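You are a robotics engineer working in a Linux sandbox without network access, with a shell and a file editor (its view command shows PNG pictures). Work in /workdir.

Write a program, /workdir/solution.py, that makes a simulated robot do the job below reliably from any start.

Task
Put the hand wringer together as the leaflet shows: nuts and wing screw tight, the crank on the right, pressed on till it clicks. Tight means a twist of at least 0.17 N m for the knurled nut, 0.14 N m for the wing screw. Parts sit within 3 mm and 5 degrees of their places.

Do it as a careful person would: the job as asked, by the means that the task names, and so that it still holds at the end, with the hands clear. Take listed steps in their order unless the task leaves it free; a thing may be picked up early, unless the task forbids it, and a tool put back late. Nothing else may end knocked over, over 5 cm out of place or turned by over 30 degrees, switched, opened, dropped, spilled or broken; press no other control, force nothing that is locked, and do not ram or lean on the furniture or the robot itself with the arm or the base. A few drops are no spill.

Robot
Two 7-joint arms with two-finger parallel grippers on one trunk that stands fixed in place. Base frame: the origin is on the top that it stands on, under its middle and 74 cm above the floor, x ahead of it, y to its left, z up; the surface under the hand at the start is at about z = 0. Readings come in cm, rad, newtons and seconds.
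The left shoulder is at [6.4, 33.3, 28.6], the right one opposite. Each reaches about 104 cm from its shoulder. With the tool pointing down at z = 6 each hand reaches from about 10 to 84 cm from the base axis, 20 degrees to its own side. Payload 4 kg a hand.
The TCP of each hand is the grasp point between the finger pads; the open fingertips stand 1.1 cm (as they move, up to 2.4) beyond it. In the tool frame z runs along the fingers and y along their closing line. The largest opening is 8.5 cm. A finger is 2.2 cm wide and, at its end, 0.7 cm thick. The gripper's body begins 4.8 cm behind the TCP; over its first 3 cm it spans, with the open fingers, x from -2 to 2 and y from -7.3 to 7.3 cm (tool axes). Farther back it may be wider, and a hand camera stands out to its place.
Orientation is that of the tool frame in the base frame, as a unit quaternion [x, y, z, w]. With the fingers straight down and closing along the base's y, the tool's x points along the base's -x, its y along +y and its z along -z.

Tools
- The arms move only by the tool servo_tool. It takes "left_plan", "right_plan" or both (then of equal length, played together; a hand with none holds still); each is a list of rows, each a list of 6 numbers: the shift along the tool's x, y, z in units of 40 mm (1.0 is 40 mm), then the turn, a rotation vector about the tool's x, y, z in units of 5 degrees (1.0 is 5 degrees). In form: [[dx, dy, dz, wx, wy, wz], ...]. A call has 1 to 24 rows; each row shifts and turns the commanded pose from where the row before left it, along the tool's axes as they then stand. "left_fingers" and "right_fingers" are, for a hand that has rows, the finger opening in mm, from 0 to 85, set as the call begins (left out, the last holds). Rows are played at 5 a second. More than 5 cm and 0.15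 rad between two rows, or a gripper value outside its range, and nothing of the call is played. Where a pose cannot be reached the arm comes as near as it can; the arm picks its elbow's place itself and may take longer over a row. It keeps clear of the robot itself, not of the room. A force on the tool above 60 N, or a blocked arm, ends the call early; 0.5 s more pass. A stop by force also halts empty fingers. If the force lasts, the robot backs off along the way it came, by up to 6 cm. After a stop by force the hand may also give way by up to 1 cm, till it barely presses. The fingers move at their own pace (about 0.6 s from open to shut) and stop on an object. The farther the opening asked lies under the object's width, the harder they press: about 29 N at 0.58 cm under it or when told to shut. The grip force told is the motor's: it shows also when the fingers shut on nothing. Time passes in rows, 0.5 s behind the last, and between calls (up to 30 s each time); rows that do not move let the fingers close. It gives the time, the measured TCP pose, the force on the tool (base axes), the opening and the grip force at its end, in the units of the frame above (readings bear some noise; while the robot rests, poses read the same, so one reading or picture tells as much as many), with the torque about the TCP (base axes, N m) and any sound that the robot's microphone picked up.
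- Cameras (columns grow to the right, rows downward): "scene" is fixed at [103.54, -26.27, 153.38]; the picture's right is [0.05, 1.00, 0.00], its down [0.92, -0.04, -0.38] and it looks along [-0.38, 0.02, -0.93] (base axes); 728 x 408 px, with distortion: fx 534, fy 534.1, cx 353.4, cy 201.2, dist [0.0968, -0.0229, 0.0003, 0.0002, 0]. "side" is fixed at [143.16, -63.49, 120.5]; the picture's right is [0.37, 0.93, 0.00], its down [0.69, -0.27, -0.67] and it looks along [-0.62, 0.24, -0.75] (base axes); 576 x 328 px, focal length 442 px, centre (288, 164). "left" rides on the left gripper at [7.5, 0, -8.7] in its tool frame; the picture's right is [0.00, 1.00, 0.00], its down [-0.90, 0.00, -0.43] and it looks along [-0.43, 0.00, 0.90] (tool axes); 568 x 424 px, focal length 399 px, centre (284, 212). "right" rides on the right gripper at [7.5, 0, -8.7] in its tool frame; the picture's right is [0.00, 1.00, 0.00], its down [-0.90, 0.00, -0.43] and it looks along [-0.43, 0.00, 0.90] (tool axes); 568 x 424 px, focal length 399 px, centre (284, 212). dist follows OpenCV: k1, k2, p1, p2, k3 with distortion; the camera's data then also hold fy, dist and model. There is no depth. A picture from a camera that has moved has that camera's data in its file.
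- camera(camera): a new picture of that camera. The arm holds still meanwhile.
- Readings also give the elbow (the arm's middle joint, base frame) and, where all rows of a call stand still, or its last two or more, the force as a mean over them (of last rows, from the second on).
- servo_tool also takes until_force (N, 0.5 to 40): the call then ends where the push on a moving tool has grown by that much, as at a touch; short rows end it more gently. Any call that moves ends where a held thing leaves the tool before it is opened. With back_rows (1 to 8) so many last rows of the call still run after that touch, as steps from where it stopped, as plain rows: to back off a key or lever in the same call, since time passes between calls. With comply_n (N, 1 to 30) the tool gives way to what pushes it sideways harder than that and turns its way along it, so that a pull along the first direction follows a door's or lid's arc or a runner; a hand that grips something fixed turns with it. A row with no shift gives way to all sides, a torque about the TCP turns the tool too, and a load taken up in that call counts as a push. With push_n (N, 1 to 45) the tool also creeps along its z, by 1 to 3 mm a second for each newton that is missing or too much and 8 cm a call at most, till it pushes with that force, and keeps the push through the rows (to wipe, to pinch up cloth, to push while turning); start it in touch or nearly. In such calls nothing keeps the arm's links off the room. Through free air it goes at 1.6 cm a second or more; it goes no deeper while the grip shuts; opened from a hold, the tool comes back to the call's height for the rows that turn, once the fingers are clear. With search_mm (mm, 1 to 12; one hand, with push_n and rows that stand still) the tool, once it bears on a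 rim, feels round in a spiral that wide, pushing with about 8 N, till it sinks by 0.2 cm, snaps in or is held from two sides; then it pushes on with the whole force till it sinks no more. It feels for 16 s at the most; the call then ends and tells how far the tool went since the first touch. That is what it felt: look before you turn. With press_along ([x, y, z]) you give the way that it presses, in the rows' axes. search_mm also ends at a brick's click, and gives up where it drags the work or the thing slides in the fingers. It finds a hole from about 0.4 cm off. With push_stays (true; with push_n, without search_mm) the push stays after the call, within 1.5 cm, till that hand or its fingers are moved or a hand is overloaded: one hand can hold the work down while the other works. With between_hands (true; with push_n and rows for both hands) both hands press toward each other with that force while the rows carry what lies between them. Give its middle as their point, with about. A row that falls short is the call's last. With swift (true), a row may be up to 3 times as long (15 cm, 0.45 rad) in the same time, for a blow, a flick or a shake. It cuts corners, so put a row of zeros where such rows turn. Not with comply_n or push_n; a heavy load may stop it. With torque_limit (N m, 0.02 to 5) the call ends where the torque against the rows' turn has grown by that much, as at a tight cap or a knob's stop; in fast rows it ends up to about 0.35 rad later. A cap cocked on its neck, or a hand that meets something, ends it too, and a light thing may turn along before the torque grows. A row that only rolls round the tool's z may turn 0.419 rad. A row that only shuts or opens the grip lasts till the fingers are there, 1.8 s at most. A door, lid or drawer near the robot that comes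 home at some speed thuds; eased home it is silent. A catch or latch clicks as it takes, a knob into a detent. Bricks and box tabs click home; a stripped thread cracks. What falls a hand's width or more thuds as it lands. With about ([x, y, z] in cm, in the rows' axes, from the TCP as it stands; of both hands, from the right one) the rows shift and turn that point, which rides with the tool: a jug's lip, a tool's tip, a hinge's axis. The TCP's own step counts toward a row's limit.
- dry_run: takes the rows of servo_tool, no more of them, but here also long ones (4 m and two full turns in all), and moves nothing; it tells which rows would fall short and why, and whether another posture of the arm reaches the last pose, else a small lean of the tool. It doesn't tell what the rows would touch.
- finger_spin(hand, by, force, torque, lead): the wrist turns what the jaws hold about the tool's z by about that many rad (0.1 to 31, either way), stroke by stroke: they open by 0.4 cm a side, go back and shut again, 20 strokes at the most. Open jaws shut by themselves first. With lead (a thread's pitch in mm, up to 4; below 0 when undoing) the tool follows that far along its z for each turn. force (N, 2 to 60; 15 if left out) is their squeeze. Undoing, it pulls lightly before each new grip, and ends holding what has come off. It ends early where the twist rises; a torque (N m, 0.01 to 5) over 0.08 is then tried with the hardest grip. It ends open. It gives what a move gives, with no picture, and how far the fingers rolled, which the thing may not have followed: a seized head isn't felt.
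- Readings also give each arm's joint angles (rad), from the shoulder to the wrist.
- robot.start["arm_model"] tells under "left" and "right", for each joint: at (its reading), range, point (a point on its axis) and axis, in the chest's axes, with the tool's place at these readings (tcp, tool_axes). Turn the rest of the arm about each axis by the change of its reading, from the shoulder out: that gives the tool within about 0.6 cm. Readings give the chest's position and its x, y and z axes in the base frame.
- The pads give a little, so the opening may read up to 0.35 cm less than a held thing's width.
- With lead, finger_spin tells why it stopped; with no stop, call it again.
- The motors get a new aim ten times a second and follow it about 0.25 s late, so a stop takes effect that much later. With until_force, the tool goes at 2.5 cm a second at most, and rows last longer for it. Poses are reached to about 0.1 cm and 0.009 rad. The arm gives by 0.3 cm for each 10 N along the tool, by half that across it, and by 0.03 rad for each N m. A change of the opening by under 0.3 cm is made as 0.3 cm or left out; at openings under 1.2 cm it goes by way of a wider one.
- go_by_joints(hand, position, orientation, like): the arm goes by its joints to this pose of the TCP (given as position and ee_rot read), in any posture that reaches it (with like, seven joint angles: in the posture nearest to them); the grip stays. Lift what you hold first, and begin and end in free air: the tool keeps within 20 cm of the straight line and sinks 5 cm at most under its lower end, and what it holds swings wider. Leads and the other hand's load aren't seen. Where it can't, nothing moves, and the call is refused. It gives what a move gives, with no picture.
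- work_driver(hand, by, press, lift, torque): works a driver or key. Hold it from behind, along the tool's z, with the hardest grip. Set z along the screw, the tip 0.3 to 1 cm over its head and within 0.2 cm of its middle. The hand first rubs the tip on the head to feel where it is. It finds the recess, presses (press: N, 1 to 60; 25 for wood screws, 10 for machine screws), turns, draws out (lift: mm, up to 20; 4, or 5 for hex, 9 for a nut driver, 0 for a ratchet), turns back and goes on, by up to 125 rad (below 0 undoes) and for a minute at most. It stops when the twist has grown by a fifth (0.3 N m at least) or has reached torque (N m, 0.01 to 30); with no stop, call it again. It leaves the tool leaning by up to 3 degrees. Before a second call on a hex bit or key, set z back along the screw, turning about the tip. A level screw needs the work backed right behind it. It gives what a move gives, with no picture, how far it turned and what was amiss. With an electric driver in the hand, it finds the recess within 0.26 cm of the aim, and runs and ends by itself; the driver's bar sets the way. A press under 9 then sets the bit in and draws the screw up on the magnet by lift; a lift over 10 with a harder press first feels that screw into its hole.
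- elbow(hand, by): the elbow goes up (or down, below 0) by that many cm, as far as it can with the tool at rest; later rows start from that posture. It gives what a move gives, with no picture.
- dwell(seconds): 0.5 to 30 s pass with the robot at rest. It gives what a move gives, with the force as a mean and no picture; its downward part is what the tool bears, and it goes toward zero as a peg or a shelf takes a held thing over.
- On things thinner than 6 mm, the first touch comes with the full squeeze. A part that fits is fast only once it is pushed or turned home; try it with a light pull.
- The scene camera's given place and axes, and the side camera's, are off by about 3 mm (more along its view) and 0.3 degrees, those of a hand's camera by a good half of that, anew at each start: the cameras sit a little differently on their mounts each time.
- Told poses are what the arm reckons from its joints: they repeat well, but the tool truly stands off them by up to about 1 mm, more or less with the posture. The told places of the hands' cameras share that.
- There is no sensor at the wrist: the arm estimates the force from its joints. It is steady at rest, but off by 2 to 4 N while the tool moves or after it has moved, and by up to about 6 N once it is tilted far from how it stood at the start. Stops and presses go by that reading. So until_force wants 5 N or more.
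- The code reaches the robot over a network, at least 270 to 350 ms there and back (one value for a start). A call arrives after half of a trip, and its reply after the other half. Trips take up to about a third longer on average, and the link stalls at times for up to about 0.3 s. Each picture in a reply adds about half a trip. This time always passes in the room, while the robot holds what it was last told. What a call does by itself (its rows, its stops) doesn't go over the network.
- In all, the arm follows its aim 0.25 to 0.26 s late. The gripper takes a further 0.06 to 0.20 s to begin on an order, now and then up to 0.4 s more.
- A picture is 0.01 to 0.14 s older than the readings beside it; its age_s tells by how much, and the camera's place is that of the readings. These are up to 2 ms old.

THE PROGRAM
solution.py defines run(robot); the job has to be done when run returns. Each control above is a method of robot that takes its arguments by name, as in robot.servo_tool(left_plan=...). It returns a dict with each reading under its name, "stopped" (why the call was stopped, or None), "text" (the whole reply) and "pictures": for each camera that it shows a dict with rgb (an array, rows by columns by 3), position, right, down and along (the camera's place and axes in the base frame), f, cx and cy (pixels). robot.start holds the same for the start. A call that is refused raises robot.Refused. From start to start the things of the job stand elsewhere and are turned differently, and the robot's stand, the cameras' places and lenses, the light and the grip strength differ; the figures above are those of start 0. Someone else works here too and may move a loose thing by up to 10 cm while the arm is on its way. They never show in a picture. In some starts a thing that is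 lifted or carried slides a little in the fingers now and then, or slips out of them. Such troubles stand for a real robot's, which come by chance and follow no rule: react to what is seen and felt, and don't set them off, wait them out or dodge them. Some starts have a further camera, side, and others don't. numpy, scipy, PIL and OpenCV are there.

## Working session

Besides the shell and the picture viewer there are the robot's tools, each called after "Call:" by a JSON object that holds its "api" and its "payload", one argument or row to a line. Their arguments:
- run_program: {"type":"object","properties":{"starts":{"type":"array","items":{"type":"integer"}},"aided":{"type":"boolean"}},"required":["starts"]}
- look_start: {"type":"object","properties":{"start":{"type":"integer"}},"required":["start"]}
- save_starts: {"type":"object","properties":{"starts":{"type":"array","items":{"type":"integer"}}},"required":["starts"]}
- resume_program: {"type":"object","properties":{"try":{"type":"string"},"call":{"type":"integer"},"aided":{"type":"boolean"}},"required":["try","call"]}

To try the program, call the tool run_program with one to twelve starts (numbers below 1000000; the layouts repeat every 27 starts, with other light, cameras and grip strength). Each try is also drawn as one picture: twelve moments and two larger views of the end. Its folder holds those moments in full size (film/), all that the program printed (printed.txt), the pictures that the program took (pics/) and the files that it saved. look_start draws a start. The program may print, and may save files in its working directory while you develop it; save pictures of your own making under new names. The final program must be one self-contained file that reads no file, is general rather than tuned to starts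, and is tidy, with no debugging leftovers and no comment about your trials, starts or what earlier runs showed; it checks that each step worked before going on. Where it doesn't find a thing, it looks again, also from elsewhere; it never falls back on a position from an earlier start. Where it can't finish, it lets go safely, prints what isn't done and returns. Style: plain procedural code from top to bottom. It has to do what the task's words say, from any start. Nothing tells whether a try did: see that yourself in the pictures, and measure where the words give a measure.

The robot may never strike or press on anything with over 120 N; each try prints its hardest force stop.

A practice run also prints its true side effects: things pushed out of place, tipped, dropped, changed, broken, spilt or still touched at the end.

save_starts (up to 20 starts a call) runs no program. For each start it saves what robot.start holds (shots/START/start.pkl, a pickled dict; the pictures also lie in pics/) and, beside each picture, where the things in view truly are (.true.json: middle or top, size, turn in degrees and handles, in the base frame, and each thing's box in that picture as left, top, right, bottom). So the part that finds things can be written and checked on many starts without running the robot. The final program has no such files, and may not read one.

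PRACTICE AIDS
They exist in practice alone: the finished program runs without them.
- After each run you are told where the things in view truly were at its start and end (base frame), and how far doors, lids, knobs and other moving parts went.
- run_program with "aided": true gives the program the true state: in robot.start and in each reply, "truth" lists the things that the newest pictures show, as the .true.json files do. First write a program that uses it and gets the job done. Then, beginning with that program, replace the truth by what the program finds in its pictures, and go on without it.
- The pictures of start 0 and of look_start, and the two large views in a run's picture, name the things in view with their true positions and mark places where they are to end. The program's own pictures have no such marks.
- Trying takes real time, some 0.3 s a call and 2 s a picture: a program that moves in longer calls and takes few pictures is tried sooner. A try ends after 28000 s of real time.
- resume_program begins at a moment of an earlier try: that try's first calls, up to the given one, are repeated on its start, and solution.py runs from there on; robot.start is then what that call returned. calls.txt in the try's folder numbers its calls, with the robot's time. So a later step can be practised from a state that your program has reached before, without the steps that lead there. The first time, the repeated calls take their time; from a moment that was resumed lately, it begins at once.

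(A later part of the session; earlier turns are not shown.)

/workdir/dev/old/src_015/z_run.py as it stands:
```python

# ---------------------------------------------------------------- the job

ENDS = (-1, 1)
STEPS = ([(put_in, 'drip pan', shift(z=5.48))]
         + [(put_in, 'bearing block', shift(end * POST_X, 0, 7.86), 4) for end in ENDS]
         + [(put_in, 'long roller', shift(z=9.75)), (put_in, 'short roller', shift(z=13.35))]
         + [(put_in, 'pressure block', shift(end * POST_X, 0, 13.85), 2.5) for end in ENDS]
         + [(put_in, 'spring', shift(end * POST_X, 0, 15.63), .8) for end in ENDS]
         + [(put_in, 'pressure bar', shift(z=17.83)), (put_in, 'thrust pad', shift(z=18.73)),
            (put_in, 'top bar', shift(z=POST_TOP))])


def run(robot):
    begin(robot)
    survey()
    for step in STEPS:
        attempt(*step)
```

```bash
cd /workdir; cat src/h_fitting.py
```

```text
# ---------------------------------------------------------------- putting parts in

def on_frame(camera):
    """A picture whose camera's place is corrected by how it shows the frame; if it shows little, as it usually is."""
    view, usual, others = picture(camera), W.offset[camera], bodies(W.frame)
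    seen = inv(usual) @ W.frame.T
    in_view = support(FRAME, seen, [view], others)[1]
    for reach in (.5, .2) if in_view > .1 else ():
        seen = fit(FRAME, seen, [view], (.12, .12, .12, .15, .15, .15), others, reach, view.T)
    view.offset = W.frame.T @ inv(seen)
    W.offset[camera] = usual @ twist(steps_of(inv(usual) @ view.offset) * in_view / 2)
    log('  on frame', camera, np.round(support(FRAME, seen, [view], bodies(W.frame)), 2), steps_of(inv(W.frame.T @ shift(z=15)) @ seen @ shift(z=15)).round(2))
    view.T = view.offset @ view.T
    view.bodies = [(form, view.offset @ T) for form, T in view.bodies]
    return view


def backing(sort, T, way, others, room, most=16):
    """How far back along the way a part has to go from this pose before it has that much room for good."""
    return next((back for back in np.arange(most, 0, -.2) if gap((sort.form, pose(way * back) @ T), others, room) < room), 0)


def carry(hand, goal, end):
    """Brings the held part to the goal: low over the table to the frame's side, up, and slowly across."""
    thing, others = W.held[hand], obstacles(hand)
    load, start = (thing.sort.form, thing.grip), tool(hand)[:3, 3] - goal[:3, 3]
    sink = max(0, apply(goal @ thing.grip, thing.sort.form.corners)[:, 2].min() - 5.5)
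    room = clearance(goal, width(hand), others, load) - .1
    sides = [(W.frame.T @ turn(z=angle))[:3, 0] * distance for angle in range(0, 360, 45) for distance in range(7, 26, 3)]
    for side in sorted(sides, key=lambda side: np.linalg.norm(side) + .3 * np.linalg.norm((start - side)[:2])):
        high, low = pose(side) @ goal, pose(side - sink * UP) @ goal
        if (reaches(hand, low) and reaches(hand, high)
                and all(clearance(T, width(hand), others, load, 1.5) >= 1.5 for T in straight(high, low)[::-1])
                and all(clearance(T, width(hand), others, load) >= min(.8, room + .15 * apart(T, goal)[0])
                        for T in straight(high, goal, 1))
                and travel(hand, low, beyond=[high, goal, end])):
            move(hand, high, 2.8)
            if thing.sort.long:
                target = goal @ thing.grip
                in_hand(hand, [picture(hand)], tool(hand))
                goal = target @ inv(thing.grip)
            if feel(hand, goal, 9) < .5:
                return True
            move(hand, high, 1.5)
            return False
    return travel(hand, goal, beyond=[end])


def watch(hand, seat, back):
    """Brings the other hand's camera to where it sees the held part and its seat. Returns the cameras that do."""
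    thing, form = W.held[hand], W.held[hand].sort.form
    points = form.inner[np.abs(form.inner[:, 0]) >= .6 * form.high[0]] if thing.sort.long else form.inner[:24]
    points = np.r_[apply(seat, points), apply(pose(back) @ seat, points)]
    swept = [hand_at(thing.width + 1, pose(by) @ seat @ inv(thing.grip)) for by in (0 * UP, 6 * UP)]
    if look(other_hand(hand), points, 26 + 1.1 * form.radius, [thing], (45, 58), [apply(tool(hand), CAMERA[:3, 3])], swept):
        return [hand, other_hand(hand)]
    return [hand]


def take_aim(hand, seat, cameras, trust):
    """Looks at the held part and the frame together. Returns the tool's pose that brings the part to its seat."""
    thing, views = W.held[hand], [on_frame(camera) for camera in cameras]
    if in_hand(hand, views, views[0].offset @ tool(hand), trust) < .35:
        raise Mishap(f'the {thing.name} lies askew in the fingers')
    return inv(views[0].offset) @ seat @ inv(thing.grip)


def guide_in(name, seat, drop=0., axis=2, turns=None):
    """Fetches a part, brings it into its seat along that axis of its own, and lets go of it at most drop cm short.

    Returns the part and the cameras that have it in view."""
    sort, way = KINDS[name], seat[:3, axis]
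    built = [body_of(thing) for thing in W.things if thing.fixed]
    entry = backing(sort, seat, way, built, .3) + .6
    hover = max(entry, backing(sort, seat, way, built, .9) + .3, (PIN_TOP + 1 - seat[2, 3]) * way[2])
    plan = fetch(name, Record(poses=alike(sort, seat, turns), way=way, hover=hover, drop=drop, seat=True))
    thing, hand, seat = plan.thing, plan.hand, plan.target
    goal, others = seat @ inv(thing.grip), bodies(thing)
    if not carry(hand, pose(hover * way) @ goal, pose(drop * way) @ goal):
        W.missed.append((hand, pose(hover * way) @ goal))
        raise Mishap(f'there is no way to carry the {name} in this hold')
    cameras = watch(hand, seat, entry * way)
    log('  entry', entry, 'hover', hover, cameras)
    for trust in (.16, .1, .05):
        for back in (hover, entry, entry, entry):
            goal = take_aim(hand, seat, cameras, trust)
            error = steps_of(inv(tool(hand) @ thing.grip) @ pose(back * way) @ goal @ thing.grip)
            off = np.linalg.norm(np.delete(error[:3], axis)) + np.radians(np.linalg.norm(error[3:])) * min(sort.form.radius, 6)
            log('  error', error.round(2), off)
            if off > .12:
                ease(hand, pose(back * way) @ goal, way)
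            elif back == entry:
                break
            if back > entry and feel(hand, pose(entry * way) @ goal) > .3:
                break
        stop = next((back for back in np.arange(0, drop + .5, .15)
                     if passes(seat @ inv(thing.grip), way, [back], (thing.width + .8, thing.width), others, .1)), drop)
        goal = pose(stop * way) @ goal
        if feel(hand, pose(-.15 * way) @ goal, 7, .3) > .38:
            push(hand, way, 8, 3, search_mm=4)
        short = (tool(hand) - goal)[:3, 3] @ way
        log('  stop', stop, 'short', short, (tool(hand) - goal)[:3, 3] @ W.frame.T[:3, :3])
        if short < .25:
            if stop and short < -.25:
                move(hand, pose(-short * way) @ tool(hand))
            let_go(hand)
            thing.T = seat
            withdraw(hand)
            return thing, cameras
        move(hand, pose((hover - stop - short) * way) @ tool(hand), 1)
    raise Mishap(f'the {name} does not go in')


def sits(thing, seat, cameras, way=UP):
    """Whether a part shows in its seat, to these cameras as they stand or from better places."""
    form, others, eyes = thing.sort.form, bodies(thing), []
    seat = min(alike(thing.sort, seat), key=lambda T: apart(T, thing.T)[1])
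    views = [on_frame(camera) for camera in cameras]
    for _ in range(3):
        T = fit(form, seat, views, (.08, .08, .06, .5, .5, .7), others, .25)
        score, in_view = support(form, T, views, others, across=way)
        short = max(support(form, pose(back * way) @ T, views, others, across=way)[0] for back in (.5, .8, 1.2))
        log('  sits', thing.name, score, in_view, 'short', short, _loc(T))
        _truth([thing.name])
        if in_view > .4 and score > max(.42, short + .1 * (score < .7)):
            thing.T = T
            return True
        if not look('right', apply(seat, form.inner), 17 + 1.5 * form.radius, [thing], (0, 20, 40, 55), eyes):
            break
        views.append(on_frame('right'))
        eyes.append(views[-1].T[:3, 3])
    return False


def lying_at(name, seat, depth=.25):
    """The loose part of that name that is in the seat already, or up to depth short of it; if there is one."""
    for thing in loose():
        steps = [steps_of(inv(T) @ thing.T) for T in alike(thing.sort, seat, 24 if depth > .25 else None)]
        if thing.name == name and any(np.hypot(*step[:2]) < .35 and -.25 < step[2] < depth and np.linalg.norm(step[3:]) < 9
                                      for step in steps):
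            return thing
    return None


def confirm(thing, seat, cameras=(), way=UP):
    if not sits(thing, seat, cameras, way):
        thing.astray = True
        raise Mishap(f'the {thing.name} does not sit in its place')


def put_in(name, seat, drop=0., on='frame'):
    """Lowers a part into its seat, which is given in the axes of the part that it goes on."""
    seat = named(on).T @ seat
    thing = lying_at(name, seat)
    if not thing:
        thing, cameras = guide_in(name, seat, drop)
        confirm(thing, seat, cameras)
    thing.fixed = True


# ---------------------------------------------------------------- threads

def come_over(thing, T, wide, opening, rolls):
    """Lowers an open hand round a part that is in its place, fingertips to the origin of T. Returns the hand."""
    goals = [T @ turn(z=roll) @ DOWN @ shift(z=-tips_of(wide)) for roll in rolls]
    for cost, hand, k in sorted((effort(hand, goal, 6 * UP), hand, k) for hand in HANDS for k, goal in enumerate(goals)):
        goal = goals[k]
        if cost < np.inf and passes(goal, UP, (0, 3, 6), (opening, wide), standing_obstacles(thing), .1):
            park(other_hand(hand))
            if travel(hand, shift(z=6) @ goal, opening, [goal]):
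                goal = inv(on_frame(hand).offset) @ goal
                ease(hand, shift(z=4.5) @ goal)
                if feel(hand, goal) < .3:
                    return hand
                thing.astray = True
                raise Mishap(f'the fingers met something over the {thing.name}')
    raise Stuck(f'the {thing.name} cannot be reached from above')


def spin(hand, angle, torque):
    """Turns what is between the fingers clockwise. True if the twist rose to the torque."""
    reply = call('finger_spin', hand=hand, by=float(np.radians(angle)), torque=torque, lead=1.2)
    if 'on nothing' in reply['text']:
        rest(hand, opening=6)
        raise Mishap('the fingers have lost what they were turning')
    return 'rose to the torque' in reply['text']


def screw_nut(end):
    seat = W.frame.T @ shift(end * POST_X, end * STUD_Y, POST_TOP + 1.18)
    thing = lying_at('knurled nut', seat, 1.)
    if not thing:
        thing, cameras = guide_in('knurled nut', shift(z=.67) @ seat)
        confirm(thing, shift(z=.67) @ seat, cameras)
    hand = come_over(thing, shift(z=.5) @ seat, 2.46, 3.7, range(0, 360, 30))
    tight = any(spin(hand, 1700, .26) for _ in range(5))
    withdraw(hand)
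    confirm(thing, seat, [hand])
    if not tight:
        raise Mishap('a nut does not get tight')
    thing.fixed = True


def screw_wings():
    """The last turn comes in short strokes, so that the jaws stay square to the wings."""
    seat = W.frame.T @ shift(z=POST_TOP + 2.03)
    thing = lying_at('wing screw', seat, 1.2)
    if not thing:
        thing, cameras = guide_in('wing screw', shift(z=.7) @ seat, 1.5, turns=24)
        confirm(thing, thing.T, cameras)
    hand = come_over(thing, thing.T @ shift(z=.4), 4.4, 5.6, ACROSS)
    thing.astray = True
    tight = any(spin(hand, 1700, .08) and any(spin(hand, 25, .22) for _ in range(4)) for _ in range(8))
    thing.T, thing.astray = seat @ turn(z=bearing_of((inv(seat) @ tool(hand))[:3, 1])), False
    withdraw(hand)
    confirm(thing, thing.T, [hand])
    if not tight:
        raise Mishap('the wing screw does not get tight')
    thing.fixed = True


# ---------------------------------------------------------------- the boards and the crank

def press(thing, point, way, forces):
    """Presses on a point of a thing against the way, harder and harder, till it clicks."""
    touch = point_at(thing, point, way, -way / 2)
    if not touch:
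        raise Stuck(f'the {thing.name} cannot be reached for pressing')
    hand, T = touch
    feel(hand, pose(-1.5 * way) @ T, 5, .3)
    for force in forces:
        push(hand, way, force)
        if W.clicked:
            break
    move(hand, pose(2 * way) @ T, 1)


def lay_board(side):
    """The hand would meet the bars, so the board comes leaning outward, and levels as it slides down its pins."""
    seat = W.frame.T @ shift(0, side * PIN_Y, 10.14)
    thing = lying_at('feed board', seat)
    if not thing:
        thing, cameras = guide_in('feed board', shift(z=PIN_TOP - 10.14) @ seat @ turn(x=-side * 21) @ shift(z=-.4))
        if not sits(thing, seat, cameras):
            press(thing, apply(thing.T, (0, 0, 1.1)), UP, [8])
            confirm(thing, seat)
    thing.fixed = True


def hang_crank(crank, pulls=()):
    """Takes the crank by its handle, which brings it plumb; the pulls draw back the rollers that pressing shoves aside."""
    hand = come_over(crank, W.frame.T @ shift(20.7, 0, ROLLER_Z - 7.4) @ turn(y=12), 1.9, 7., (0, 180))
    rest(hand, 6, opening=1.9)
    rest(hand, opening=1.3)
    start, way, crank.astray = tool(hand), W.frame.T[:3, 0], width(hand) < 1.7
    for by in pulls:
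        if (tool(hand) - start)[:3, 3] @ way < .16:
            move(hand, pose(by * way) @ start)
    rest(hand, opening=4)
    withdraw(hand)
    if crank.astray:
        raise Mishap('the crank does not hang on its shaft')


def press_crank():
    """The crank comes swung a little to the front, where the hand has room for it."""
    seat, crank = W.frame.T @ shift(15., 0, ROLLER_Z) @ turn(x=-90), named('crank')
    way, step = seat[:3, 0], steps_of(inv(seat) @ crank.T)
    if np.hypot(*step[1:3]) > .35 or not -.6 < step[0] < 1.5:
        W.clicked = False
        guide_in('crank', pose(.4 * way) @ seat @ turn(x=-16), axis=0)
    crank.T = pose(.3 * way) @ seat
    if not W.clicked:
        hang_crank(crank)
        press(crank, apply(crank.T, (2.61, 0, 0)), way, (15, 25, 35, 45))
    if not W.clicked:
        crank.astray = True
        raise Mishap('the crank does not click')
    crank.T = seat
    hang_crank(crank, (.2, .24, .28, .32))
    _truth(['long roller', 'short roller'])
    crank.fixed = True
```

```bash
cd /workdir; cat src/g_handling.py src/z_run.py
```

```text
# ---------------------------------------------------------------- picking up and putting down

def rest(hand, rows=3, **options):
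    return play(hand, [tool(hand)] * rows, **options)


def ease(hand, T, way=UP):
    """Comes to a pose closely, from just short of it: the arm does not follow the very shortest moves."""
    return play(hand, straight(tool(hand), pose(.5 * way) @ T, 2) + [pose(.25 * way) @ T, T])


def feel(hand, T, force=7, step=.45):
    """Moves to the pose, or till the hand meets something. Returns how far short it stopped."""
    short = np.inf
    for _ in range(4):
        play(hand, straight(tool(hand), T, step), until_force=force)
        before, short = short, apart(tool(hand), T)[0]
        if short < .25 or short > before - .15:
            break
    return short


def push(hand, way, force, rows=10, **options):
    """Presses against the way with this force."""
    call('servo_tool', **{hand + '_plan': [[0] * 6] * rows}, push_n=force,
         press_along=(-way @ tool(hand)[:3, :3]).tolist(), **options)
    follow_load(hand)


def withdraw(hand, by=5):
    """Draws the hand back, upward or along its fingers, whichever leaves it more room."""
    others, ends = obstacles(hand), (shift(z=by) @ tool(hand), tool(hand) @ shift(z=-by))
    rooms = [sum(clearance(T, width(hand), others, enough=.3) for T in straight(tool(hand), end, by / 5.5)) for end in ends]
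    move(hand, ends[np.argmax(rooms)], 1.2)


def in_hand(hand, views, tool_pose, trust=.16):
    """Refits the held thing, which counts as having slid only if that fits better by trust. Returns its support."""
    follow_load(hand)
    thing = W.held[hand]
    form, others, pivot = thing.sort.form, bodies(thing), tool_pose @ shift(z=tips_of(thing.width) - .6)
    slack = (.07, 0, .01 if thing.sort.long else .06, 0, .15, 0) if len(views) > 1 else (.05, 0, .015, 0, .03, 0)
    fits = [fit(form, pivot @ shift(x) @ inv(pivot) @ tool_pose @ thing.grip, views, slack, others, .25, pivot)
            for x in ((0, -.3, .3) if thing.sort.long and len(views) > 1 else (0,))]
    best = max(fits, key=lambda T: support(form, T, views, others, across=pivot[:3, 0])[0])
    score = steady = support(form, best, views, others)[0]
    for x, z, angle in [(0, 0, 0)] + list(itertools.product((-.5, .5), (0, .6), (-30 / form.radius, 30 / form.radius))):
        T = pivot @ shift(x, 0, z) @ turn(y=angle) @ inv(pivot) @ tool_pose @ thing.grip
        for reach in (.6, .25):
            T = fit(form, T, views, (.3, 0, .3, 0, 5, 0), others, reach, pivot)
        slid, step = support(form, T, views, others)[0], steps_of(inv(pivot) @ T @ inv(tool_pose @ thing.grip) @ pivot)
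        doubt = min(.2, max(-step[2], 0) / 2 + abs(step[4]) / 50) + (abs(step[2]) > 1) + (len(views) < 2) / 6
        if slid > max(score, steady + trust + doubt):
            best, score = T, slid
        if score > .68:
            break
    log('  in hand', len(views), steady, score, steps_of(inv(pivot) @ best @ inv(thing.grip) @ inv(tool_pose) @ pivot).round(2)[[0, 2, 4]])
    thing.grip = inv(tool_pose) @ best
    thing.T = tool(hand) @ thing.grip
    return score


def pick(plan):
    """Takes a thing up in the planned hold. False if the hand cannot get there."""
    thing, hand, hold = plan.thing, plan.hand, plan.hold
    park(other_hand(hand))
    hover = shift(z=6) @ thing.T @ hold.T
    if not travel(hand, hover, OPEN if thing.sort.form.radius > 5 else min(OPEN, hold.width + 3.5), [thing.T @ hold.T]):
        park(hand)
        return False
    if not check_round(thing, picture(hand)):
        raise Mishap(f'something has been moved near the {thing.name}')
    goal = thing.T @ hold.T
    rooms = (jaw_room(goal, hold.width, body_of(thing), obstacles(hand, thing), margin) for margin in (.2, .05))
    opening = next(filter(None, rooms), None)
    W.missed.append((hand, hover))
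    if not opening:
        return False
    over = apply(thing.T, thing.sort.form.corners)[:, 2].max() + 1 - apply(goal, (0, 0, 2.4))[2]
    move(hand, shift(z=np.clip(over, 2.5, 5.5)) @ goal, 2, opening=opening)
    if feel(hand, goal) > .3:
        raise Mishap(f'the fingers met something over the {thing.name}')
    rest(hand, opening=max(hold.width - .7, 0))
    if abs(width(hand) - hold.width + .1) > .4:
        rest(hand, opening=opening)
        thing.astray = True
        raise Mishap(f'the fingers did not close on the {thing.name}')
    rise = next((up for up in np.arange(4, 13, .5) if gap((thing.sort.form, shift(z=up - 1.5) @ thing.T), bodies(thing)) > .25
                 or not passes(goal, UP, [up + .5], [hold.width], bodies(thing), .1)), 13)
    thing.grip = twist(steps_of(inv(tool(hand)) @ goal) * (1, 0, 1, 0, 1, 0)) @ inv(hold.T)
    thing.width, thing.origins, W.held[hand] = hold.width, [] if thing.askew else [thing.T], thing
    if feel(hand, shift(z=rise) @ goal, 20) > 1:
        let_go(hand)
        thing.astray = True
        raise Mishap(f'the {thing.name} does not come up')
    W.missed.pop()
    return True


def let_go(hand, wider=.8):
    thing, W.held[hand] = W.held[hand], None
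    thing.grip = None
    rest(hand, opening=thing.width + wider)


def put_down(hand, targets=()):
    """Sets the held thing down: at one of the targets, where it came from, wherever there is room, or else right here."""
    thing = W.held[hand]
    park(other_hand(hand))
    as_held = turn(z=-bearing_of(thing.T[:, 0])) @ pose(rotation=thing.T[:3, :3])
    rests = thing.sort.rests, [resting(thing.sort.form, *steps_of(as_held)[3:])]
    anywhere = (T for some in rests for place in places(thing, some) for T in place.poses)
    for target in itertools.chain(targets, thing.origins, anywhere):
        goal, hover = target @ inv(thing.grip), max(3, backing(thing.sort, target, UP, bodies(thing), .4, 5) + 1)
        if (effort(hand, goal, hover * UP) < np.inf and gap((thing.sort.form, target), [body_of(one) for one in loose()]) > .1
                and passes(goal, UP, (.2, 2), (thing.width + 1.2, thing.width), obstacles(hand), .1)
                and travel(hand, shift(z=hover) @ goal, beyond=[goal])):
            break
    else:
        target, hover = shift(z=-apply(thing.T, thing.sort.form.corners)[:, 2].min()) @ thing.T, None
    in_hand(hand, [picture(hand)], tool(hand))
    goal = target @ inv(thing.grip)
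    if hover:
        move(hand, shift(z=hover - 1.5) @ goal, 1.5)
    short = feel(hand, shift(z=-.3) @ goal, 5, .2)
    log('  put down', _loc(target), short)
    let_go(hand, 1.2)
    thing.T, thing.astray, thing.askew = shift(z=max(short - .4, 0) * (short > .8)) @ target, short > .8 or not hover, False
    withdraw(hand, 6)
    if thing.astray:
        raise Mishap(f'the {thing.name} has come down on something')


def point_at(thing, point, way, onward):
    """Brings the shut fingertips before a point of a thing that faces that way, with room to go onward from it.

    Returns the hand and the pose in which it touches the point; or None."""
    tips, options = np.concatenate(mirrored([finger(0, .68, tips_of(0))], 'y')), []
    for side, lean, angle in itertools.product(range(0, 360, 15), (15, 30, 45, 60), (0, 180)):
        T = turn(z=side) @ turn(y=lean) @ turn(z=angle) @ DOWN
        if T[:3, 2] @ way < -.6:
            depths = apply(T, tips) @ way
            T = pose(point - apply(T, tips)[depths < depths.min() + .05].mean(0)) @ T
            options += [(effort(hand, T, 2 * way) + 4 * abs(T[:3, 1] @ way), hand, T) for hand in HANDS]
    others = standing_obstacles(thing)
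    for cost, hand, T in sorted(options, key=lambda option: option[0]):
        if cost < np.inf and passes(T, way, (0, 2), [0], others, .1) and passes(T, onward, (.5, 1), [0], others, .1):
            park(other_hand(hand))
            if travel(hand, pose(2 * way) @ T, 0, [T]):
                T = inv(on_frame(hand).offset) @ T
                ease(hand, pose(1.5 * way) @ T, way)
                return hand, T
    return None


def drag(thing):
    """Draws a thing toward more room, with the shut fingertips on top of it. False if no hand gets to it."""
    form, others = thing.sort.form, bodies(thing)
    ways = [turn(z=angle)[:3, 0] * 3.5 for angle in range(0, 360, 15)]
    rooms = [[gap((form, pose(share * way + .3 * UP) @ thing.T), others, 4) for share in (.3, .6, 1)] for way in ways]
    scores = [sum(room) + 5 * min(*room, 0) + W.chance.uniform() for room in rooms]
    inner = sorted(apply(thing.T, form.inner), key=lambda point: np.linalg.norm((point - middle_of(thing))[:2]))
    for point, k in itertools.product(inner[:60:12], np.argsort(scores)[:-4:-1]):
        ray = np.linspace(point + 12 * UP, point, 240)
        top = ray[1:][~hidden(ray[1:], ray[0], [body_of(thing)])][-1]
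        touch = on_table(form, pose(ways[k]) @ thing.T) and point_at(thing, top, UP, ways[k])
        if touch:
            hand, T = touch
            feel(hand, shift(z=-.8) @ T, 5, .3)
            move(hand, pose(ways[k]) @ tool(hand), .4, push_n=6, press_along=(-tool(hand)[2, :3]).tolist())
            lift(hand, 5)
            thing.T = pose(ways[k]) @ thing.T
            return True
    return False


def dislodge(thing):
    """Makes room round a thing that the hand cannot take as it lies: lifts it out, or else a neighbour, or drags it."""
    neighbours = (one for one in loose() if one is not thing and gap(body_of(thing), [body_of(one)], 5) < 5
                  and any(rescues(thing, one)))
    holds = itertools.chain(rescues(thing), itertools.chain.from_iterable(map(rescues, neighbours)))
    plan = next(filter(pick, itertools.islice(holds, 6)), None)
    if plan:
        log('rescue', plan.thing.name, plan.hand, plan.hold.width, plan.hold.cost)
        thing = plan.thing
        thing.origins = []
        put_down(plan.hand)
    elif not drag(thing):
        return False
    if not inspect(thing, thing.T):
        find_again(thing, [])
    return True


def fetch(name, goal):
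    """Takes up a part of that name so that it can go to the goal, after setting it down elsewhere if need be."""
    setbacks = 0
    while setbacks < 25:
        things = sorted((thing for thing in loose() if thing.name == name), key=lambda thing: apart(thing.T, goal.poses[0])[0])
        plan = next(itertools.chain(*[plans(thing, thing.T, goal, {}) for thing in things if not thing.askew],
                                    *[relays(thing, goal) for thing in things]), None)
        setbacks += 1 if plan else 5
        log('none' if not plan else 'plan' if plan.goal is goal else 'relay', name, *([plan.hand, plan.hold.cost, _loc(plan.thing.T @ plan.hold.T)] if plan else []))
        if not plan and not any(map(dislodge, things)):
            break
        if plan and pick(plan):
            if plan.goal is goal:
                return plan
            put_down(plan.hand, [plan.target])
    W.missed = []
    for thing in things:
        thing.astray = True
    raise Mishap(f'the {name} cannot be taken up')


# ---------------------------------------------------------------- the job

def regroup():
    """After a mishap: sets down what the hands still hold, draws them clear and finds what has gone astray."""
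    for hand in HANDS:
        thing = W.held[hand]
        if thing:
            put_down(hand)
            thing.astray = True
        elif clearance(tool(hand), width(hand), bodies(), enough=2.5) < 2.5:
            withdraw(hand)
    for thing in W.things:
        if thing.astray:
            find_again(thing, [])


def attempt(step, *arguments):
    W.missed, trouble = [], None
    for _ in range(12):
        try:
            if trouble:
                regroup()
            return step(*arguments)
        except (Mishap, W.robot.Refused) as mishap:
            log('MISHAP', mishap)
            trouble = mishap
    raise Stuck(trouble)


ENDS = (-1, 1)
STEPS = ([(put_in, 'drip pan', shift(z=5.48))]
         + [(put_in, 'bearing block', shift(end * POST_X, 0, 7.86), 4) for end in ENDS]
         + [(put_in, 'long roller', shift(z=ROLLER_Z)), (put_in, 'short roller', shift(z=13.35))]
         + [(put_in, 'pressure block', shift(end * POST_X, 0, 13.78), 2.5) for end in ENDS]
         + [(put_in, 'spring', shift(end * POST_X, 0, 15.56), .6) for end in ENDS]
         + [(put_in, 'pressure bar', shift(z=17.76)), (put_in, 'thrust pad', shift(z=.9), 0., 'pressure bar'),
            (put_in, 'top bar', shift(z=POST_TOP))]
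         + [(screw_nut, end) for end in ENDS] + [(screw_wings,)] + [(lay_board, side) for side in ENDS] + [(press_crank,)])


def clear_away(hand):
    """Leaves the hand empty and away from the work."""
    if W.held[hand]:
        with suppress(Mishap):
            put_down(hand)
    if clearance(tool(hand), width(hand), bodies(), enough=2.5) < 2.5:
        withdraw(hand)
    park(hand)


def run(robot):
    begin(robot)
    try:
        survey()
        for step in STEPS:
            attempt(*step)
        print('The wringer is put together.')
    except (Stuck, robot.Refused) as trouble:
        print(f'Stopped: {trouble}. Not in place:', ', '.join(thing.name for thing in W.things if not thing.fixed) or 'all parts')
    for hand in sorted(HANDS, key=lambda hand: not W.held[hand]) if W.frame else ():
        try:
            clear_away(hand)
        except (Stuck, Mishap, robot.Refused) as trouble:
            print(f'The {hand} hand stays where it is: {trouble}.')
```

```bash
cd /workdir; cat src/e_knowing.py src/f_planning.py
```

```text
# ---------------------------------------------------------------- finding the things

def add_thing(name, T=None):
    W.things.append(Record(name=name, sort=KINDS[name], T=T, fixed=not KINDS[name].holds, grip=None, astray=False,
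                           askew=False, origins=[]))
    return W.things[-1]


def calibrate(hand, shot):
    """Finds how the camera sits on its mount, and any strong colour cast, from the open fingers in its picture."""
    cast = np.log(shot['rgb'][-40:-10, np.r_[15:60, -60:-15]].mean((0, 1)) / FINGER_COLOUR)
    W.tint[hand] = np.exp(cast - np.clip(cast, cast.mean() - .08, cast.mean() + .08))
    view, y = view_of(shot, []), width(hand) / 2
    pads = shape(mirrored([finger(y, y + .155, 1.09, 1.09), finger(y + .155, y + .665, 1.09)], 'y'), spacing=.12)
    x, inner = pads.points[:, 0], np.abs(pads.points[:, 1]) < y + .01
    pads = only(pads, np.where(inner, (pads.points[:, 2] > -2.4) & (x < .8), x > .95))
    view.T = CAMERA
    T = np.eye(4)
    for reach in (.45, .25):
        T = fit(pads, T, [view], (.17, .17, .25, .1, .1, .1), reach=reach, pivot=CAMERA)
    W.mount[hand] = inv(T) @ CAMERA
    W.lens = dict(focal=view.focal, centre=view.centre, size=view.size)


def begin(robot):
    W.robot, W.reply, W.model = robot, robot.start, robot.start['arm_model']
    W.things, W.missed, W.frame = [], [], None
    for hand in HANDS:
        W.shoulder[hand] = np.array([*W.model[hand]['point'][0][:2], 0]) + W.reply['chest position']
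        W.held[hand], W.offset[hand] = None, np.eye(4)
        calibrate(hand, robot.start['pictures'][hand])


def patch(x, y, half_x, half_y):
    """Points on the table round a place given in the wringer's axes."""
    return apply(W.frame.T, box(np.linspace(x - half_x, x + half_x, 7), np.linspace(y - half_y, y + half_y, 5), (1.,)))


def middle_of(thing):
    return apply(thing.T, thing.sort.form.middle)


def twins(sort, T):
    return [T, T @ sort.twin] if sort.mark else [T]


def marked(sort, T, views, others):
    """How much the views speak for a pose rather than its twin, from -0.5 to 0.5."""
    score, in_view = support(sort.mark, T, views, others) if sort.mark else (0, 0)
    return score - .45 if in_view > .3 else 0.


def over_table(point):
    x, y, _ = apply(inv(W.frame.T), point) if W.frame else (0, 0, 0)
    return abs(x) < 76 and -29 < y < 47


def search(thing, views, centre, span, rests=None, reach=.5, count=5):
    """The best place for a thing within span of the centre: its support and its pose."""
    sort, others, found = thing.sort, bodies(thing), [(0., 0., None)]
    for rest in rests or sort.ready:
        poses = (T for T in candidates(sort, rest, views, centre, span, others) if over_table(T[:3, 3]))
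        for guess in itertools.islice(poses, count):
            for score, in_view, T in (settled(sort, T, views, others, reach) for T in twins(sort, guess)):
                if in_view > .6 and overlap((sort.form, T), others) < .12:
                    found.append((score * (1 + marked(sort, T, views, others)), score, T))
    return max(found, key=lambda one: one[0])[1:]


def find_frame(views):
    """Finds the wringer's frame and the leaflet, which stands behind it."""
    frame, leaflet = add_thing('frame'), add_thing('leaflet')
    score, frame.T = search(frame, views[-1:], (45, -15), 70, reach=1.2)
    if score < .3:
        score, frame.T = search(frame, views, (45, -15), 70, reach=1.2, count=10)
    if score < .2:
        raise Stuck('the frame is not to be seen')
    W.frame = frame
    find_leaflet(leaflet, views, W.frame.T[:2, 3], 55)
    if apply(inv(W.frame.T), middle_of(leaflet))[1] < 0:
        W.frame.T = W.frame.T @ turn(z=180)


def find_leaflet(leaflet, views, centre, span):
    others = bodies(leaflet)
    found = [settled(leaflet.sort, T, views, others, 2.5)
             for T in itertools.islice(candidates(leaflet.sort, leaflet.sort.ready[0], views, centre, span, others), 10)]
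    found = [one for one in found if apply(inv(one[2]), W.frame.T[:3, 3])[1] < 0 and one[1] > .4]
    if not found:
        raise Stuck('the leaflet is not to be seen')
    leaflet.T = max(found, key=lambda one: one[0])[2]
    log('leaflet', max(found, key=lambda one: one[0])[:2], _loc(leaflet.T))


def nearer_hand(point):
    return min(HANDS, key=lambda hand: abs(np.linalg.norm((point - W.shoulder[hand])[:2]) - 45))


def look_round(places, distance, **options):
    """Pictures of the table at places in the wringer's axes, each by the hand that is better placed for it."""
    views, leaflet = [], W.things[1]
    for hand in HANDS:
        for place in places:
            points = patch(*place)
            x, y, _ = apply(inv(leaflet.T), points).T
            points = points[(y < -1) | (np.abs(x) > 23)]
            if len(points) > 3 and hand == nearer_hand(points.mean(0)):
                park(other_hand(hand))
                if look(hand, points, distance, [] if any(place[:2]) else [W.frame], **options):
                    views.append(picture(hand))
    return views


SURVEY = [(x, y, 16, 10) for x, y in ((0, 0), (0, 15), (-30, 6), (-30, -17), (0, -19), (30, -19), (32, 0), (32, 15))] \
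    + [(18, 12, 8, 6)]
ROUND_FRAME = [(x, y, 8, 4) for x in (-10, 10) for y in (-9, 9)] + [(x, 0, 4, 8) for x in (-19, 19)]


def possible(thing, T):
    """Whether a thing could lie so: over the table, borne by something, and not inside anything."""
    body, others = (thing.sort.form, T), bodies(thing)
    lowest = apply(T, thing.sort.form.corners)[:, 2].min()
    return lowest > -.5 and min(lowest, gap(body, others)) < .6 and overlap(body, others) < .15


def guesses(thing, views, centre, span):
    """Poses in which the views may show a thing within span of the centre, the likelier first."""
    sort, others = thing.sort, bodies(thing)
    found, spots = [search(thing, views, centre, span, [*sort.ready, *sort.rests], count=3 + span // 12)], []
    known = [body_of(one) for one in W.things if one.T is not None and not one.astray
             and one.sort.colour in (sort.colour, 'print', 'wood' if sort.colour in ('orange', 'brass') else None)]
    for view in () if sort.long else views:
        for spot in patches(view, sort.colour, known, others):
            x, y, z = apply(inv(W.frame.T), spot)
            on_base = abs(x) < 17.2 and abs(y) < 9.2 and z < 5.6
            if over_table(spot) and not on_base and all(np.linalg.norm(spot - one) > 2 for one in spots):
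                spots.append(spot)
    starts = [pose(spot - sort.form.middle) for spot in sorted(spots, key=lambda spot: np.linalg.norm(spot - centre))]
    if sort.long and thing.T is not None:
        starts = [shift(z=z - centre[2]) @ thing.T for z in np.arange(2, centre[2] + 3, 5)]
    for T in starts[:5 + span // 8]:
        points = apply(T, sort.form.inner[:20])
        near = sorted((view for view in views if in_sight(view, points, others).mean() > .2),
                      key=lambda view: np.linalg.norm(view.T[:3, 3] - points[0]))
        if near:
            score, in_view, T = tumbled(sort, T, near[:3], others, 3 if sort.long else .6)
            found.append((score * min(1, in_view + .4) * (.9 if possible(thing, T) else .7), T))
    if thing.T is not None:
        found.append(settled(sort, thing.T, views, others, slack=(.5, .5, .5, 3, 3, 3))[::2])
    log('  guesses', thing.name, span, [(round(float(score), 2), apply(inv(W.frame.T) @ T, sort.form.middle).round(1).tolist()) for score, T in found if T is not None])
    return [T for score, T in sorted(found, key=lambda one: -one[0])
            if score > .3 and overlap((sort.form, T), others) < .5]


def inspect(thing, guess):
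    """Looks closely, from three sides, whether a thing is near that pose, and how it lies."""
    sort, others, points, views = thing.sort, bodies(thing), apply(guess, thing.sort.form.inner), []
    hand = nearer_hand(points.mean(0))
    for hand in (hand, other_hand(hand)):
        while len(views) < 3:
            park(other_hand(hand))
            if not look(hand, points, 18 + 1.5 * sort.form.radius, [thing], (0, 20, 40, 55), [view.T[:3, 3] for view in views]):
                break
            views.append(picture(hand))
        if len(views) > 1:
            break
    if not views:
        return False
    askew, in_view, T = tumbled(sort, guess, views, others)
    level, rest = search(thing, views, apply(T, sort.form.middle), 2.5, [*sort.ready, *sort.rests], .3, 3)
    log('  inspect', thing.name, len(views), 'askew', askew, in_view, _loc(T), 'level', level, rest is not None and _loc(rest))
    if level > max(.45, askew - .1):
        thing.T, thing.astray, thing.askew = rest, False, False
    elif askew > (.65 if sort.long else .45) and in_view > .25 and possible(thing, T):
        thing.T = max(twins(sort, T), key=lambda T: marked(sort, T, views, others))
        thing.astray, thing.askew = False, True
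    else:
        return False
    _truth([thing.name])
    return True


def try_out(thing, poses, tried):
    """Inspects the poses whose places have not been tried yet. True if the thing is at one of them."""
    for T in poses:
        spot = apply(T, thing.sort.form.middle)
        if all(np.linalg.norm(spot - one) > 1.5 for one in tried):
            tried.append(spot)
            if inspect(thing, T):
                return True
    return False


def find_again(thing, views):
    """Looks for a thing that is not where it was: from above, then further round, then about the frame."""
    last, centre, thing.astray = thing.T, middle_of(thing), True
    x, y, _ = apply(inv(W.frame.T), centre)
    tried = []
    for places, span, leans in (([(x, y, 12, 12)], 15, (0, 20)),
                                ([(x + dx, y + dy, 12, 9) for dx in (-12, 12) for dy in (-9, 9)], 28, (0, 20, 40)),
                                (SURVEY, 80, (0, 20, 40)), (ROUND_FRAME, 30, (40, 55))):
        views = views + look_round(places, max(36, centre[2] + 22), leans=leans)
        tried = tried if span != 30 else []
        if try_out(thing, guesses(thing, views, centre, span)[:3] + [last] * (span > 15), tried):
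            return
    raise Stuck(f'the {thing.name} is nowhere to be seen')


def take_stock(views):
    """Places the parts that the views show plainly, and then inspects the likely places of the others."""
    for closely in (False, True):
        for thing in [thing for thing in W.things if thing.T is None]:
            if closely:
                try_out(thing, guesses(thing, views, W.frame.T[:3, 3], 58)[:3], [])
            else:
                score, T = search(thing, views, W.frame.T[:2, 3], 58)
                log('found', thing.name, round(score, 2), _loc(T) if T is not None else None)
                thing.T = T if score > .55 else None
            if thing.T is not None and thing.T[2, 3] > 2 and thing.name in STANDS:
                add_thing(STANDS[thing.name], shift(z=-thing.T[2, 3]) @ thing.T)


def survey():
    """Finds the frame and all the parts."""
    views = [view_of(shot, robot_bodies(), W.tint.get(camera, 1.)) for camera, shot in W.robot.start['pictures'].items()]
    for hand in ('left', 'right'):
        unfold(hand)
    views.append(picture('scene'))
    find_frame(views)
    close = look_round(SURVEY, 40)
    for reach in (1.2, .4):
        W.frame.T = settled(W.frame.sort, W.frame.T, [view for view in close if view.camera == 'right'], [], reach)[2]
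    log('frame', _dv.fmt(W.frame.T))
    find_leaflet(W.things[1], views + close, W.things[1].T[:2, 3], 25)
    for name, sort in KINDS.items():
        for _ in range((name in PAIRS) + 1 if sort.holds else 0):
            add_thing(name)
    take_stock(close)
    if any(thing.T is None for thing in W.things):
        take_stock(close + look_round([(x + 5, y - 4, 12, 8) for x, y, _, _ in SURVEY], 32, leans=(20, 40)))
    missing = [thing.name for thing in W.things if thing.T is None]
    if missing:
        raise Stuck('not found: ' + ', '.join(missing))


def check_round(thing, view):
    """Refits a thing and its neighbours to a close view. False if any of them had gone from its place."""
    gone = []
    for one in loose():
        if one is thing or gap(body_of(thing), [body_of(one)], 7) < 7:
            score, in_view, T = settled(one.sort, one.T, [view], bodies(one), slack=(.3, .3, .02, .1, .1, 3))
            log('  check', one.name, round(score, 2), round(in_view, 2), steps_of(inv(one.T) @ T).round(2))
            if score > .4 and (one is thing or in_view > .8):
                one.T = T
            elif score < (.4 if one is thing else .2) and in_view > (.2 if one is thing else .6):
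                gone.append(one)
    for one in gone:
        find_again(one, [view])
    return not gone


# ---------------------------------------------------------------- choosing holds

UP = np.array([0., 0, 1])


def loose():
    return [thing for thing in W.things if not thing.fixed and thing.T is not None and thing.grip is None]


def alike(sort, T, turns=None):
    """The poses in which a part looks the same as in T."""
    sides = [T] if sort.twin is None or sort.mark else [T, T @ sort.twin]
    return np.array([side @ turn(z=angle) for side in sides for angle in np.arange(0, 360, 360 / (turns or sort.turns or 24))])


def standing_obstacles(*but):
    return bodies(*but) + [(TRUNK, np.eye(4))] + arm_bodies('left')[:3] + arm_bodies('right')[:3]


def effort(hand, T, back):
    """What it costs the hand to come to these tool poses from so far back; infinite where it cannot."""
    able = ((T[..., 2, 2] < -.45) & (T[..., 2, :] @ (10, 0, -8.2, 1) > 1)
            & (np.linalg.norm(T[..., :2, 3] - W.shoulder[hand][:2], axis=-1) < 83) & reaches(hand, T) & reaches(hand, pose(back) @ T))
    stretch = np.maximum(posture(hand, pose(back) @ T)[1][..., 0] - 70, 0)
    return np.where(able, twisted(hand, T) + 3 * (1 + T[..., 2, 2]) + (hand == 'left') / 4 + stretch, np.inf)


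def passes(T, way, distances, openings, others, margin):
    """Whether the hand has this much room at all those distances back from a pose, with each of the openings."""
    return all(clearance(pose(way * back) @ T, opening, others, enough=margin) >= margin
               for opening in openings for back in distances)


def jaw_room(T, wide, body, others, margin):
    """The opening, a little over the body's width, with which the hand can come down to the pose; or None."""
    return next((opening for opening in (wide + 1.4, wide + .8)
                 if passes(T, UP, (0, 1.5, 3, 5, 7), (opening, wide), others, margin)
                 and passes(T, UP, (0, 1, 2, 4), [opening], [body], .1)), None)


def plans(thing, start, goal, rooms):
    """The ways to take a thing from start to the goal in one hold, the better ones first.

    rooms keeps, for the holds that have been tried, whether the jaws have room at the start."""
    holds, others, options, clear = thing.sort.holds, standing_obstacles(thing), [], {}
    costs = [hold.cost if (hold.seats or not goal.seat) and rooms.get(k, True) else np.inf for k, hold in enumerate(holds)]
    turning = np.array([[apart(start, T)[1] * min(thing.sort.form.radius, 10) / 1500] for T in goal.poses])
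    for hand in HANDS:
        cost = costs + effort(hand, start @ thing.sort.poses, 6 * UP)
        some = np.flatnonzero(cost < np.inf)
        cost = cost[some] + effort(hand, goal.poses[:, None] @ thing.sort.poses[some], goal.hover * goal.way) + turning
        options += [(cost[i, j], hand, i, some[j]) for i, j in np.argwhere(cost < np.inf)]
    for _, hand, i, k in sorted(options):
        wide, end = holds[k].width, goal.poses[i] @ holds[k].T
        key = tuple(end.round(2).flat)
        if key not in clear and rooms.get(k, True):
            clear[key] = passes(end, goal.way, np.linspace(goal.drop, goal.hover, 4), (wide + .8, wide), others, .12)
        if k not in rooms and clear[key]:
            rooms[k] = jaw_room(start @ holds[k].T, wide, (thing.sort.form, start), others, .3)
        if rooms.get(k) and clear[key]:
            yield Record(thing=thing, hand=hand, hold=holds[k], target=goal.poses[i], goal=goal)


def on_table(form, T):
    return apply(inv(W.frame.T) @ T, form.corners)[:, 1].min() > -24


def places(thing, rests):
    """Goals on the table for a thing that rests so: near it, with room round them, and if may be in reach of both hands."""
    sort, others, chosen = thing.sort, standing_obstacles(thing), []

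    def cost(spot):
        stretch = sum(max(abs(np.linalg.norm((spot[:3, 3] - W.shoulder[hand])[:2]) - 49.5) - 18.5, 0) for hand in HANDS)
        brink = max(-12 - apply(inv(W.frame.T), spot[:3, 3])[1], 0)
        return apart(spot, thing.T)[0] / 15 - gap((PAD, spot), others, 7) + (stretch + brink) / 5

    for spot in sorted((W.frame.T @ shift(x, y) for x in range(-40, 44, 3) for y in range(-18, 19, 3)), key=cost):
        cramped = spot[0, 3] < 10 or min(np.linalg.norm((spot[:3, 3] - W.shoulder[hand])[:2]) for hand in HANDS) < 26
        if len(chosen) < 6 and not cramped and all(apart(spot, one)[0] > 8 for one in chosen):
            poses = [spot @ turn(z=yaw) @ shift(*-apply(rest, sort.form.middle)[:2]) @ rest for rest in rests
                     for yaw in range(0, 360 // (sort.turns or 8) if abs(rest[2, 2]) > .99 else 360, 45)]
            poses = [T for T in poses if on_table(sort.form, T) and gap((sort.form, T), others, 1.5) >= 1.5]
            chosen += [spot] * bool(poses)
            yield from (Record(poses=alike(sort, T), way=UP, hover=3., drop=0., seat=False) for T in poses)


def relays(thing, goal):
    """The first of several holds that bring a thing to the goal: it is set upright, or before that on its side."""
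    goals, rooms = [goal], {}
    for rests in (thing.sort.rests[:1], thing.sort.rests[1:]):
        useful = (place for place in places(thing, rests) if any(any(plans(thing, place.poses[0], one, {})) for one in goals))
        layer = []
        for place in itertools.islice(useful, 10):
            layer.append(place)
            yield from plans(thing, thing.T, place, rooms)
        goals = layer or goals


def rescues(thing, *but):
    """Any holds that lift a thing out of where it lies, whatever they are good for after that."""
    form, others, holds = thing.sort.form, standing_obstacles(thing, *but), []
    built = [body_of(one) for one in W.things if one.fixed]
    if min(gap((form, shift(z=up) @ thing.T), built) for up in (1.5, 3, 5, 8)) < -.3:
        return
    for (wide, place, way), side in itertools.product(thing.sort.pinches, (1, -1)):
        closing = side * thing.T[:3, :3] @ way
        if abs(closing[2]) < .5:
            across = unit(np.cross(UP, closing))
            T = inv(thing.T) @ pose(apply(thing.T, place), np.c_[across, closing, np.cross(across, closing)])
            holds += [Record(width=wide, T=T @ turn(y=lean) @ shift(slide, 0, bite - tips_of(wide)),
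                             cost=np.linalg.norm(place - form.middle) / 3 + abs(lean) / 30 + abs(slide) - 3 * bite)
                      for lean in range(-60, 61, 15) for slide in (0, .7, -.7) for bite in (.7, .4, .15)]
    poses = thing.T @ np.reshape([hold.T for hold in holds], (-1, 4, 4))
    options = sorted((cost + holds[k].cost, hand, k) for hand in HANDS
                     for k, cost in enumerate(effort(hand, poses, 6 * UP)) if cost < np.inf)
    for margin, (_, hand, k) in itertools.product((.3, .1), options):
        if reaches(hand, shift(z=6) @ poses[k]) and jaw_room(poses[k], holds[k].width, body_of(thing), others, margin):
            yield Record(thing=thing, hand=hand, hold=holds[k])
```

```bash
cd /workdir; cat dev/ls.sh dev/lg.sh dev/x_a.py dev/hook.py; ls runs | tail -15
```

```text
#!/bin/bash
# ls.sh RUN FROM TO : short summary
/workdir/dev/lg.sh $1 $2 ${3:-99} | grep -v "on frame\|check\|^ entry\|until_force.*stopped in row [0-9]* (.....\? hand): FORCE" | sed -E 's/^(p[0-9]+)+//; s/ yaw.*//; s/pressure |knurled | block//; s/stops so far[^|]*//; s/hardest press[^|]*//' | awk '/TRUE/{t=$0; next} /in hand/{h=$0; if($4!=$5)print; next} / error/{e=e" "$NF; next} /stop /{print $0, "err" e, t; e=""; t=""; next} {print}' | sed -E 's/ +/ /g' | cut -c1-${K:-150}
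#!/bin/bash
# lg.sh RUNPREFIX FROM_STEP [TO_STEP] : compact log;  V=1 shows servo calls
f=/workdir/runs/$1/log.txt
awk -v a="$2" -v b="${3:-99}" '/===== /{s=($2=="end")?$3:$2} s>=a && s<=b && s!=""' $f | { if [ -z "$V" ]; then grep -vE '^(p[0-9]+)*#[0-9]+ [0-9.]+ servo_tool.* g[0-9.]+ $'; else cat; fi; } | sed -E "s/servo_tool //; s/'//g; s/_plan//; s/; the commanded pose now.*//; s/the force on the tool changed by as much as was asked/FORCE/; s/ +/ /g; s/\[ /[/g" | cut -c1-${C:-200}
def _main(robot):
    import json
    cfg = json.load(open('/workdir/dev/cfg.json'))
    if robot.start['clock'] > 0:
        _restore(robot, f"/workdir/runs/{cfg['resume']}")
    else:
        begin(robot)
        survey()
        W.step = 0
    while W.step < min(len(STEPS), cfg.get('until', 99)):
        pickle.dump(_state(), open(f's{W.step}.pkl', 'wb'))
        log('=====', W.step, *STEPS[W.step][1:2], 'call', _n[0], 'clock', W.reply['clock'], f'cpu {time.process_time():.0f} wall {time.time() - _t0:.0f}')
        attempt(*STEPS[W.step])
        W.step += 1
    pickle.dump(_state(), open(f's{W.step}.pkl', 'wb'))
    log('===== end', W.step, 'call', _n[0])
    for hand in HANDS: clear_away(hand)
    picture('scene'); _final()
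def run(robot):
    import traceback
    try: _main(robot)
    except Exception as e:
        log('CRASH', ''.join(traceback.format_exc().splitlines(True)[-9:])); print(getattr(W, 'step', None), repr(e)[:100])

def _final():
    for t in W.reply.get('truth', []):
        log('END', t['name'], apply(inv(W.frame.T), t['centre']).round(2), t['tilt'], t['yaw'])
import json as _json
_cfg = _json.load(open('/workdir/dev/cfg.json'))
if _cfg.get('drop'):
    _rng = np.random.default_rng(int(time.time() * 1000) % 10**9)
    _drop = dict(rows=None, done=set())
    _pick, _play = pick, play
    def pick(plan):
        key = id(plan.thing)
        first = key not in _drop['done'] and plan.thing.name not in _cfg.get('spare', [])
        _drop['rows'] = _rng.integers(3, _cfg.get('rows', 45)) if first and _rng.uniform() < _cfg['drop'] else None
        _drop['across'] = _rng.uniform() < (.6 if plan.thing.sort.long else .3)
        _drop['done'].add(key)
        return _pick(plan)
    def play(hand, path, opening=None, **options):
        thing = W.held[hand]
        if thing and _drop['rows'] is not None and _drop['across'] and options.get('until_force') == 9:
            _drop['rows'], _drop['across'] = _rng.integers(1, len(path) + 1), False
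        if thing and _drop['rows'] is not None and not _drop['across']:
            if len(path) >= _drop['rows']:
                _play(hand, path[:_drop['rows']], opening, **options)
                _drop['rows'] = None
                log('INJECT', thing.name, apply(inv(W.frame.T), middle_of(thing)).round(1))
                call('servo_tool', **{hand + '_plan': [[0] * 6] * 3, hand + '_fingers': min(85, thing.width * 10 + 4)})
                thing.grip, thing.astray, W.held[hand] = None, True, None
                raise Mishap(f'the {thing.name} has slipped out of the fingers')
            _drop['rows'] -= len(path)
        return _play(hand, path, opening, **options)


# ======== dev hook
import sys, os, time, pickle
sys.path.insert(0, '/workdir/dev')
import dv as _dv
_me = sys.modules.get(__name__) or Record(**globals())
_log = open('log.txt', 'w', buffering=1)
_n = [0]
_t0 = time.time()
def log(*a):
    print(*[round(float(x), 2) if isinstance(x, (float, np.floating)) else x for x in a], file=_log)
def _loc(T):
    return _dv.fmt(inv(W.frame.T) @ T) if W.frame is not None and W.frame.T is not None else _dv.fmt(T)
class _Spy:
    def __init__(s, robot): s._r = robot
    def __getattr__(s, k):
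        f = getattr(s._r, k)
        if k in ('start', 'Refused'): return f
        def g(**a):
            _n[0] += 1
            short = {x: (len(y) if x.endswith('_plan') else y) for x, y in a.items() if x not in ('position', 'orientation', 'like')}
            try: r = f(**a)
            except s._r.Refused as e:
                log(f'#{_n[0]} {k} {short} REFUSED {e}'); raise
            extra = ' | '.join(l for l in r['text'].split('\n') if not l.startswith(('clock', 'left_', 'right_', 'chest')) and 'joints allow' not in l)
            h = a.get('hand') or ('left' if 'left_plan' in a else 'right' if 'right_plan' in a else None)
            if k == "camera": pass
            elif k == "dry_run":
                if 'fall short' in r['text']: log(f'#{_n[0]} dry {extra[:330]}')
            elif h:
                T = pose(r[h + '_position'], Rotation.from_quat(r[h + '_ee_rot']).as_matrix())
                log(f"#{_n[0]} {r['clock']} {k} {short} {_loc(T)} F{r[h + '_ft_force']} w{r[h + '_width']} g{r[h + '_finger_force']} {extra}")
            else: log(f'#{_n[0]} {k} {short} [{time.time() - _t0:.0f}s] {extra if k != "camera" else ""}')
            return r
        return g
_begin = begin
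def begin(robot):
    _begin(_Spy(robot))
_picture = picture
def picture(camera):
    v = _picture(camera); v.n = _n[0]; print(f'p{v.n}', end='', file=_log)
    shot = W.reply['pictures'][camera]
    _truth()
    pickle.dump(dict(reply={k: x for k, x in W.reply.items() if k != 'pictures'}, shot={k: x for k, x in shot.items() if k != 'rgb'}, state=_state(), camera=camera), open(f'v{v.n:03d}.pkl', 'wb'))
    return v
def _state():
    return dict(n=_n[0], shoulder=W.shoulder, mount=W.mount, model=W.model, lens=W.lens,
                extra={k: x for k, x in vars(W).items() if k not in ('robot', 'reply', 'shoulder', 'mount', 'model', 'lens', 'things', 'held', 'frame')},
                things=[{k: x for k, x in vars(t).items() if k != 'sort'} for t in W.things],
                held={h: next((i for i, t in enumerate(W.things) if t is W.held[h]), None) for h in HANDS})
def _restore(robot, path):
    s = pickle.load(open(path, 'rb')); s = s.get('state', s)
    W.robot, W.reply = _Spy(robot), robot.start; _n[0] = s['n']
    for k in ('shoulder', 'mount', 'model', 'lens'): setattr(W, k, s[k])
    for k, x in s['extra'].items(): setattr(W, k, x)
    W.things = [Record(sort=KINDS[t['name']], **{'askew': False, 'origins': [], **t}) for t in s['things']]
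    W.held = {h: None if i is None else W.things[i] for h, i in s['held'].items()}
    W.frame = next(t for t in W.things if t.name == 'frame')

_NAMES = {'coil spring': 'spring', 'hand crank': 'crank'}
def _truth(names=None):
    """logs truth minus belief for held things (frame axes)"""
    if not W.reply.get('truth') or W.frame is None or W.frame.T is None: return
    for thing in W.things:
        if thing.T is not None and (thing.grip is not None or names and thing.name in names):
            same = [t for t in W.reply['truth'] if _NAMES.get(t['name'], t['name']) == thing.name]
            if same:
                t = min(same, key=lambda t: np.linalg.norm(np.array(t['centre']) - middle_of(thing)))
                d = W.frame.T[:3, :3].T @ (np.array(t['centre']) - middle_of(thing))
                log(' TRUE', thing.name, apply(inv(W.frame.T), t['centre']).round(2), 'off', d.round(2), 'tilt', t['tilt'], 'yaw', t['yaw'])
030_start44
030_start45
030_start46
034_start1045
034_start1055
034_start38
034_start47
034_start48
034_start49
034_start50
034_start51
034_start52
034_start53
034_start54
034_start55
```

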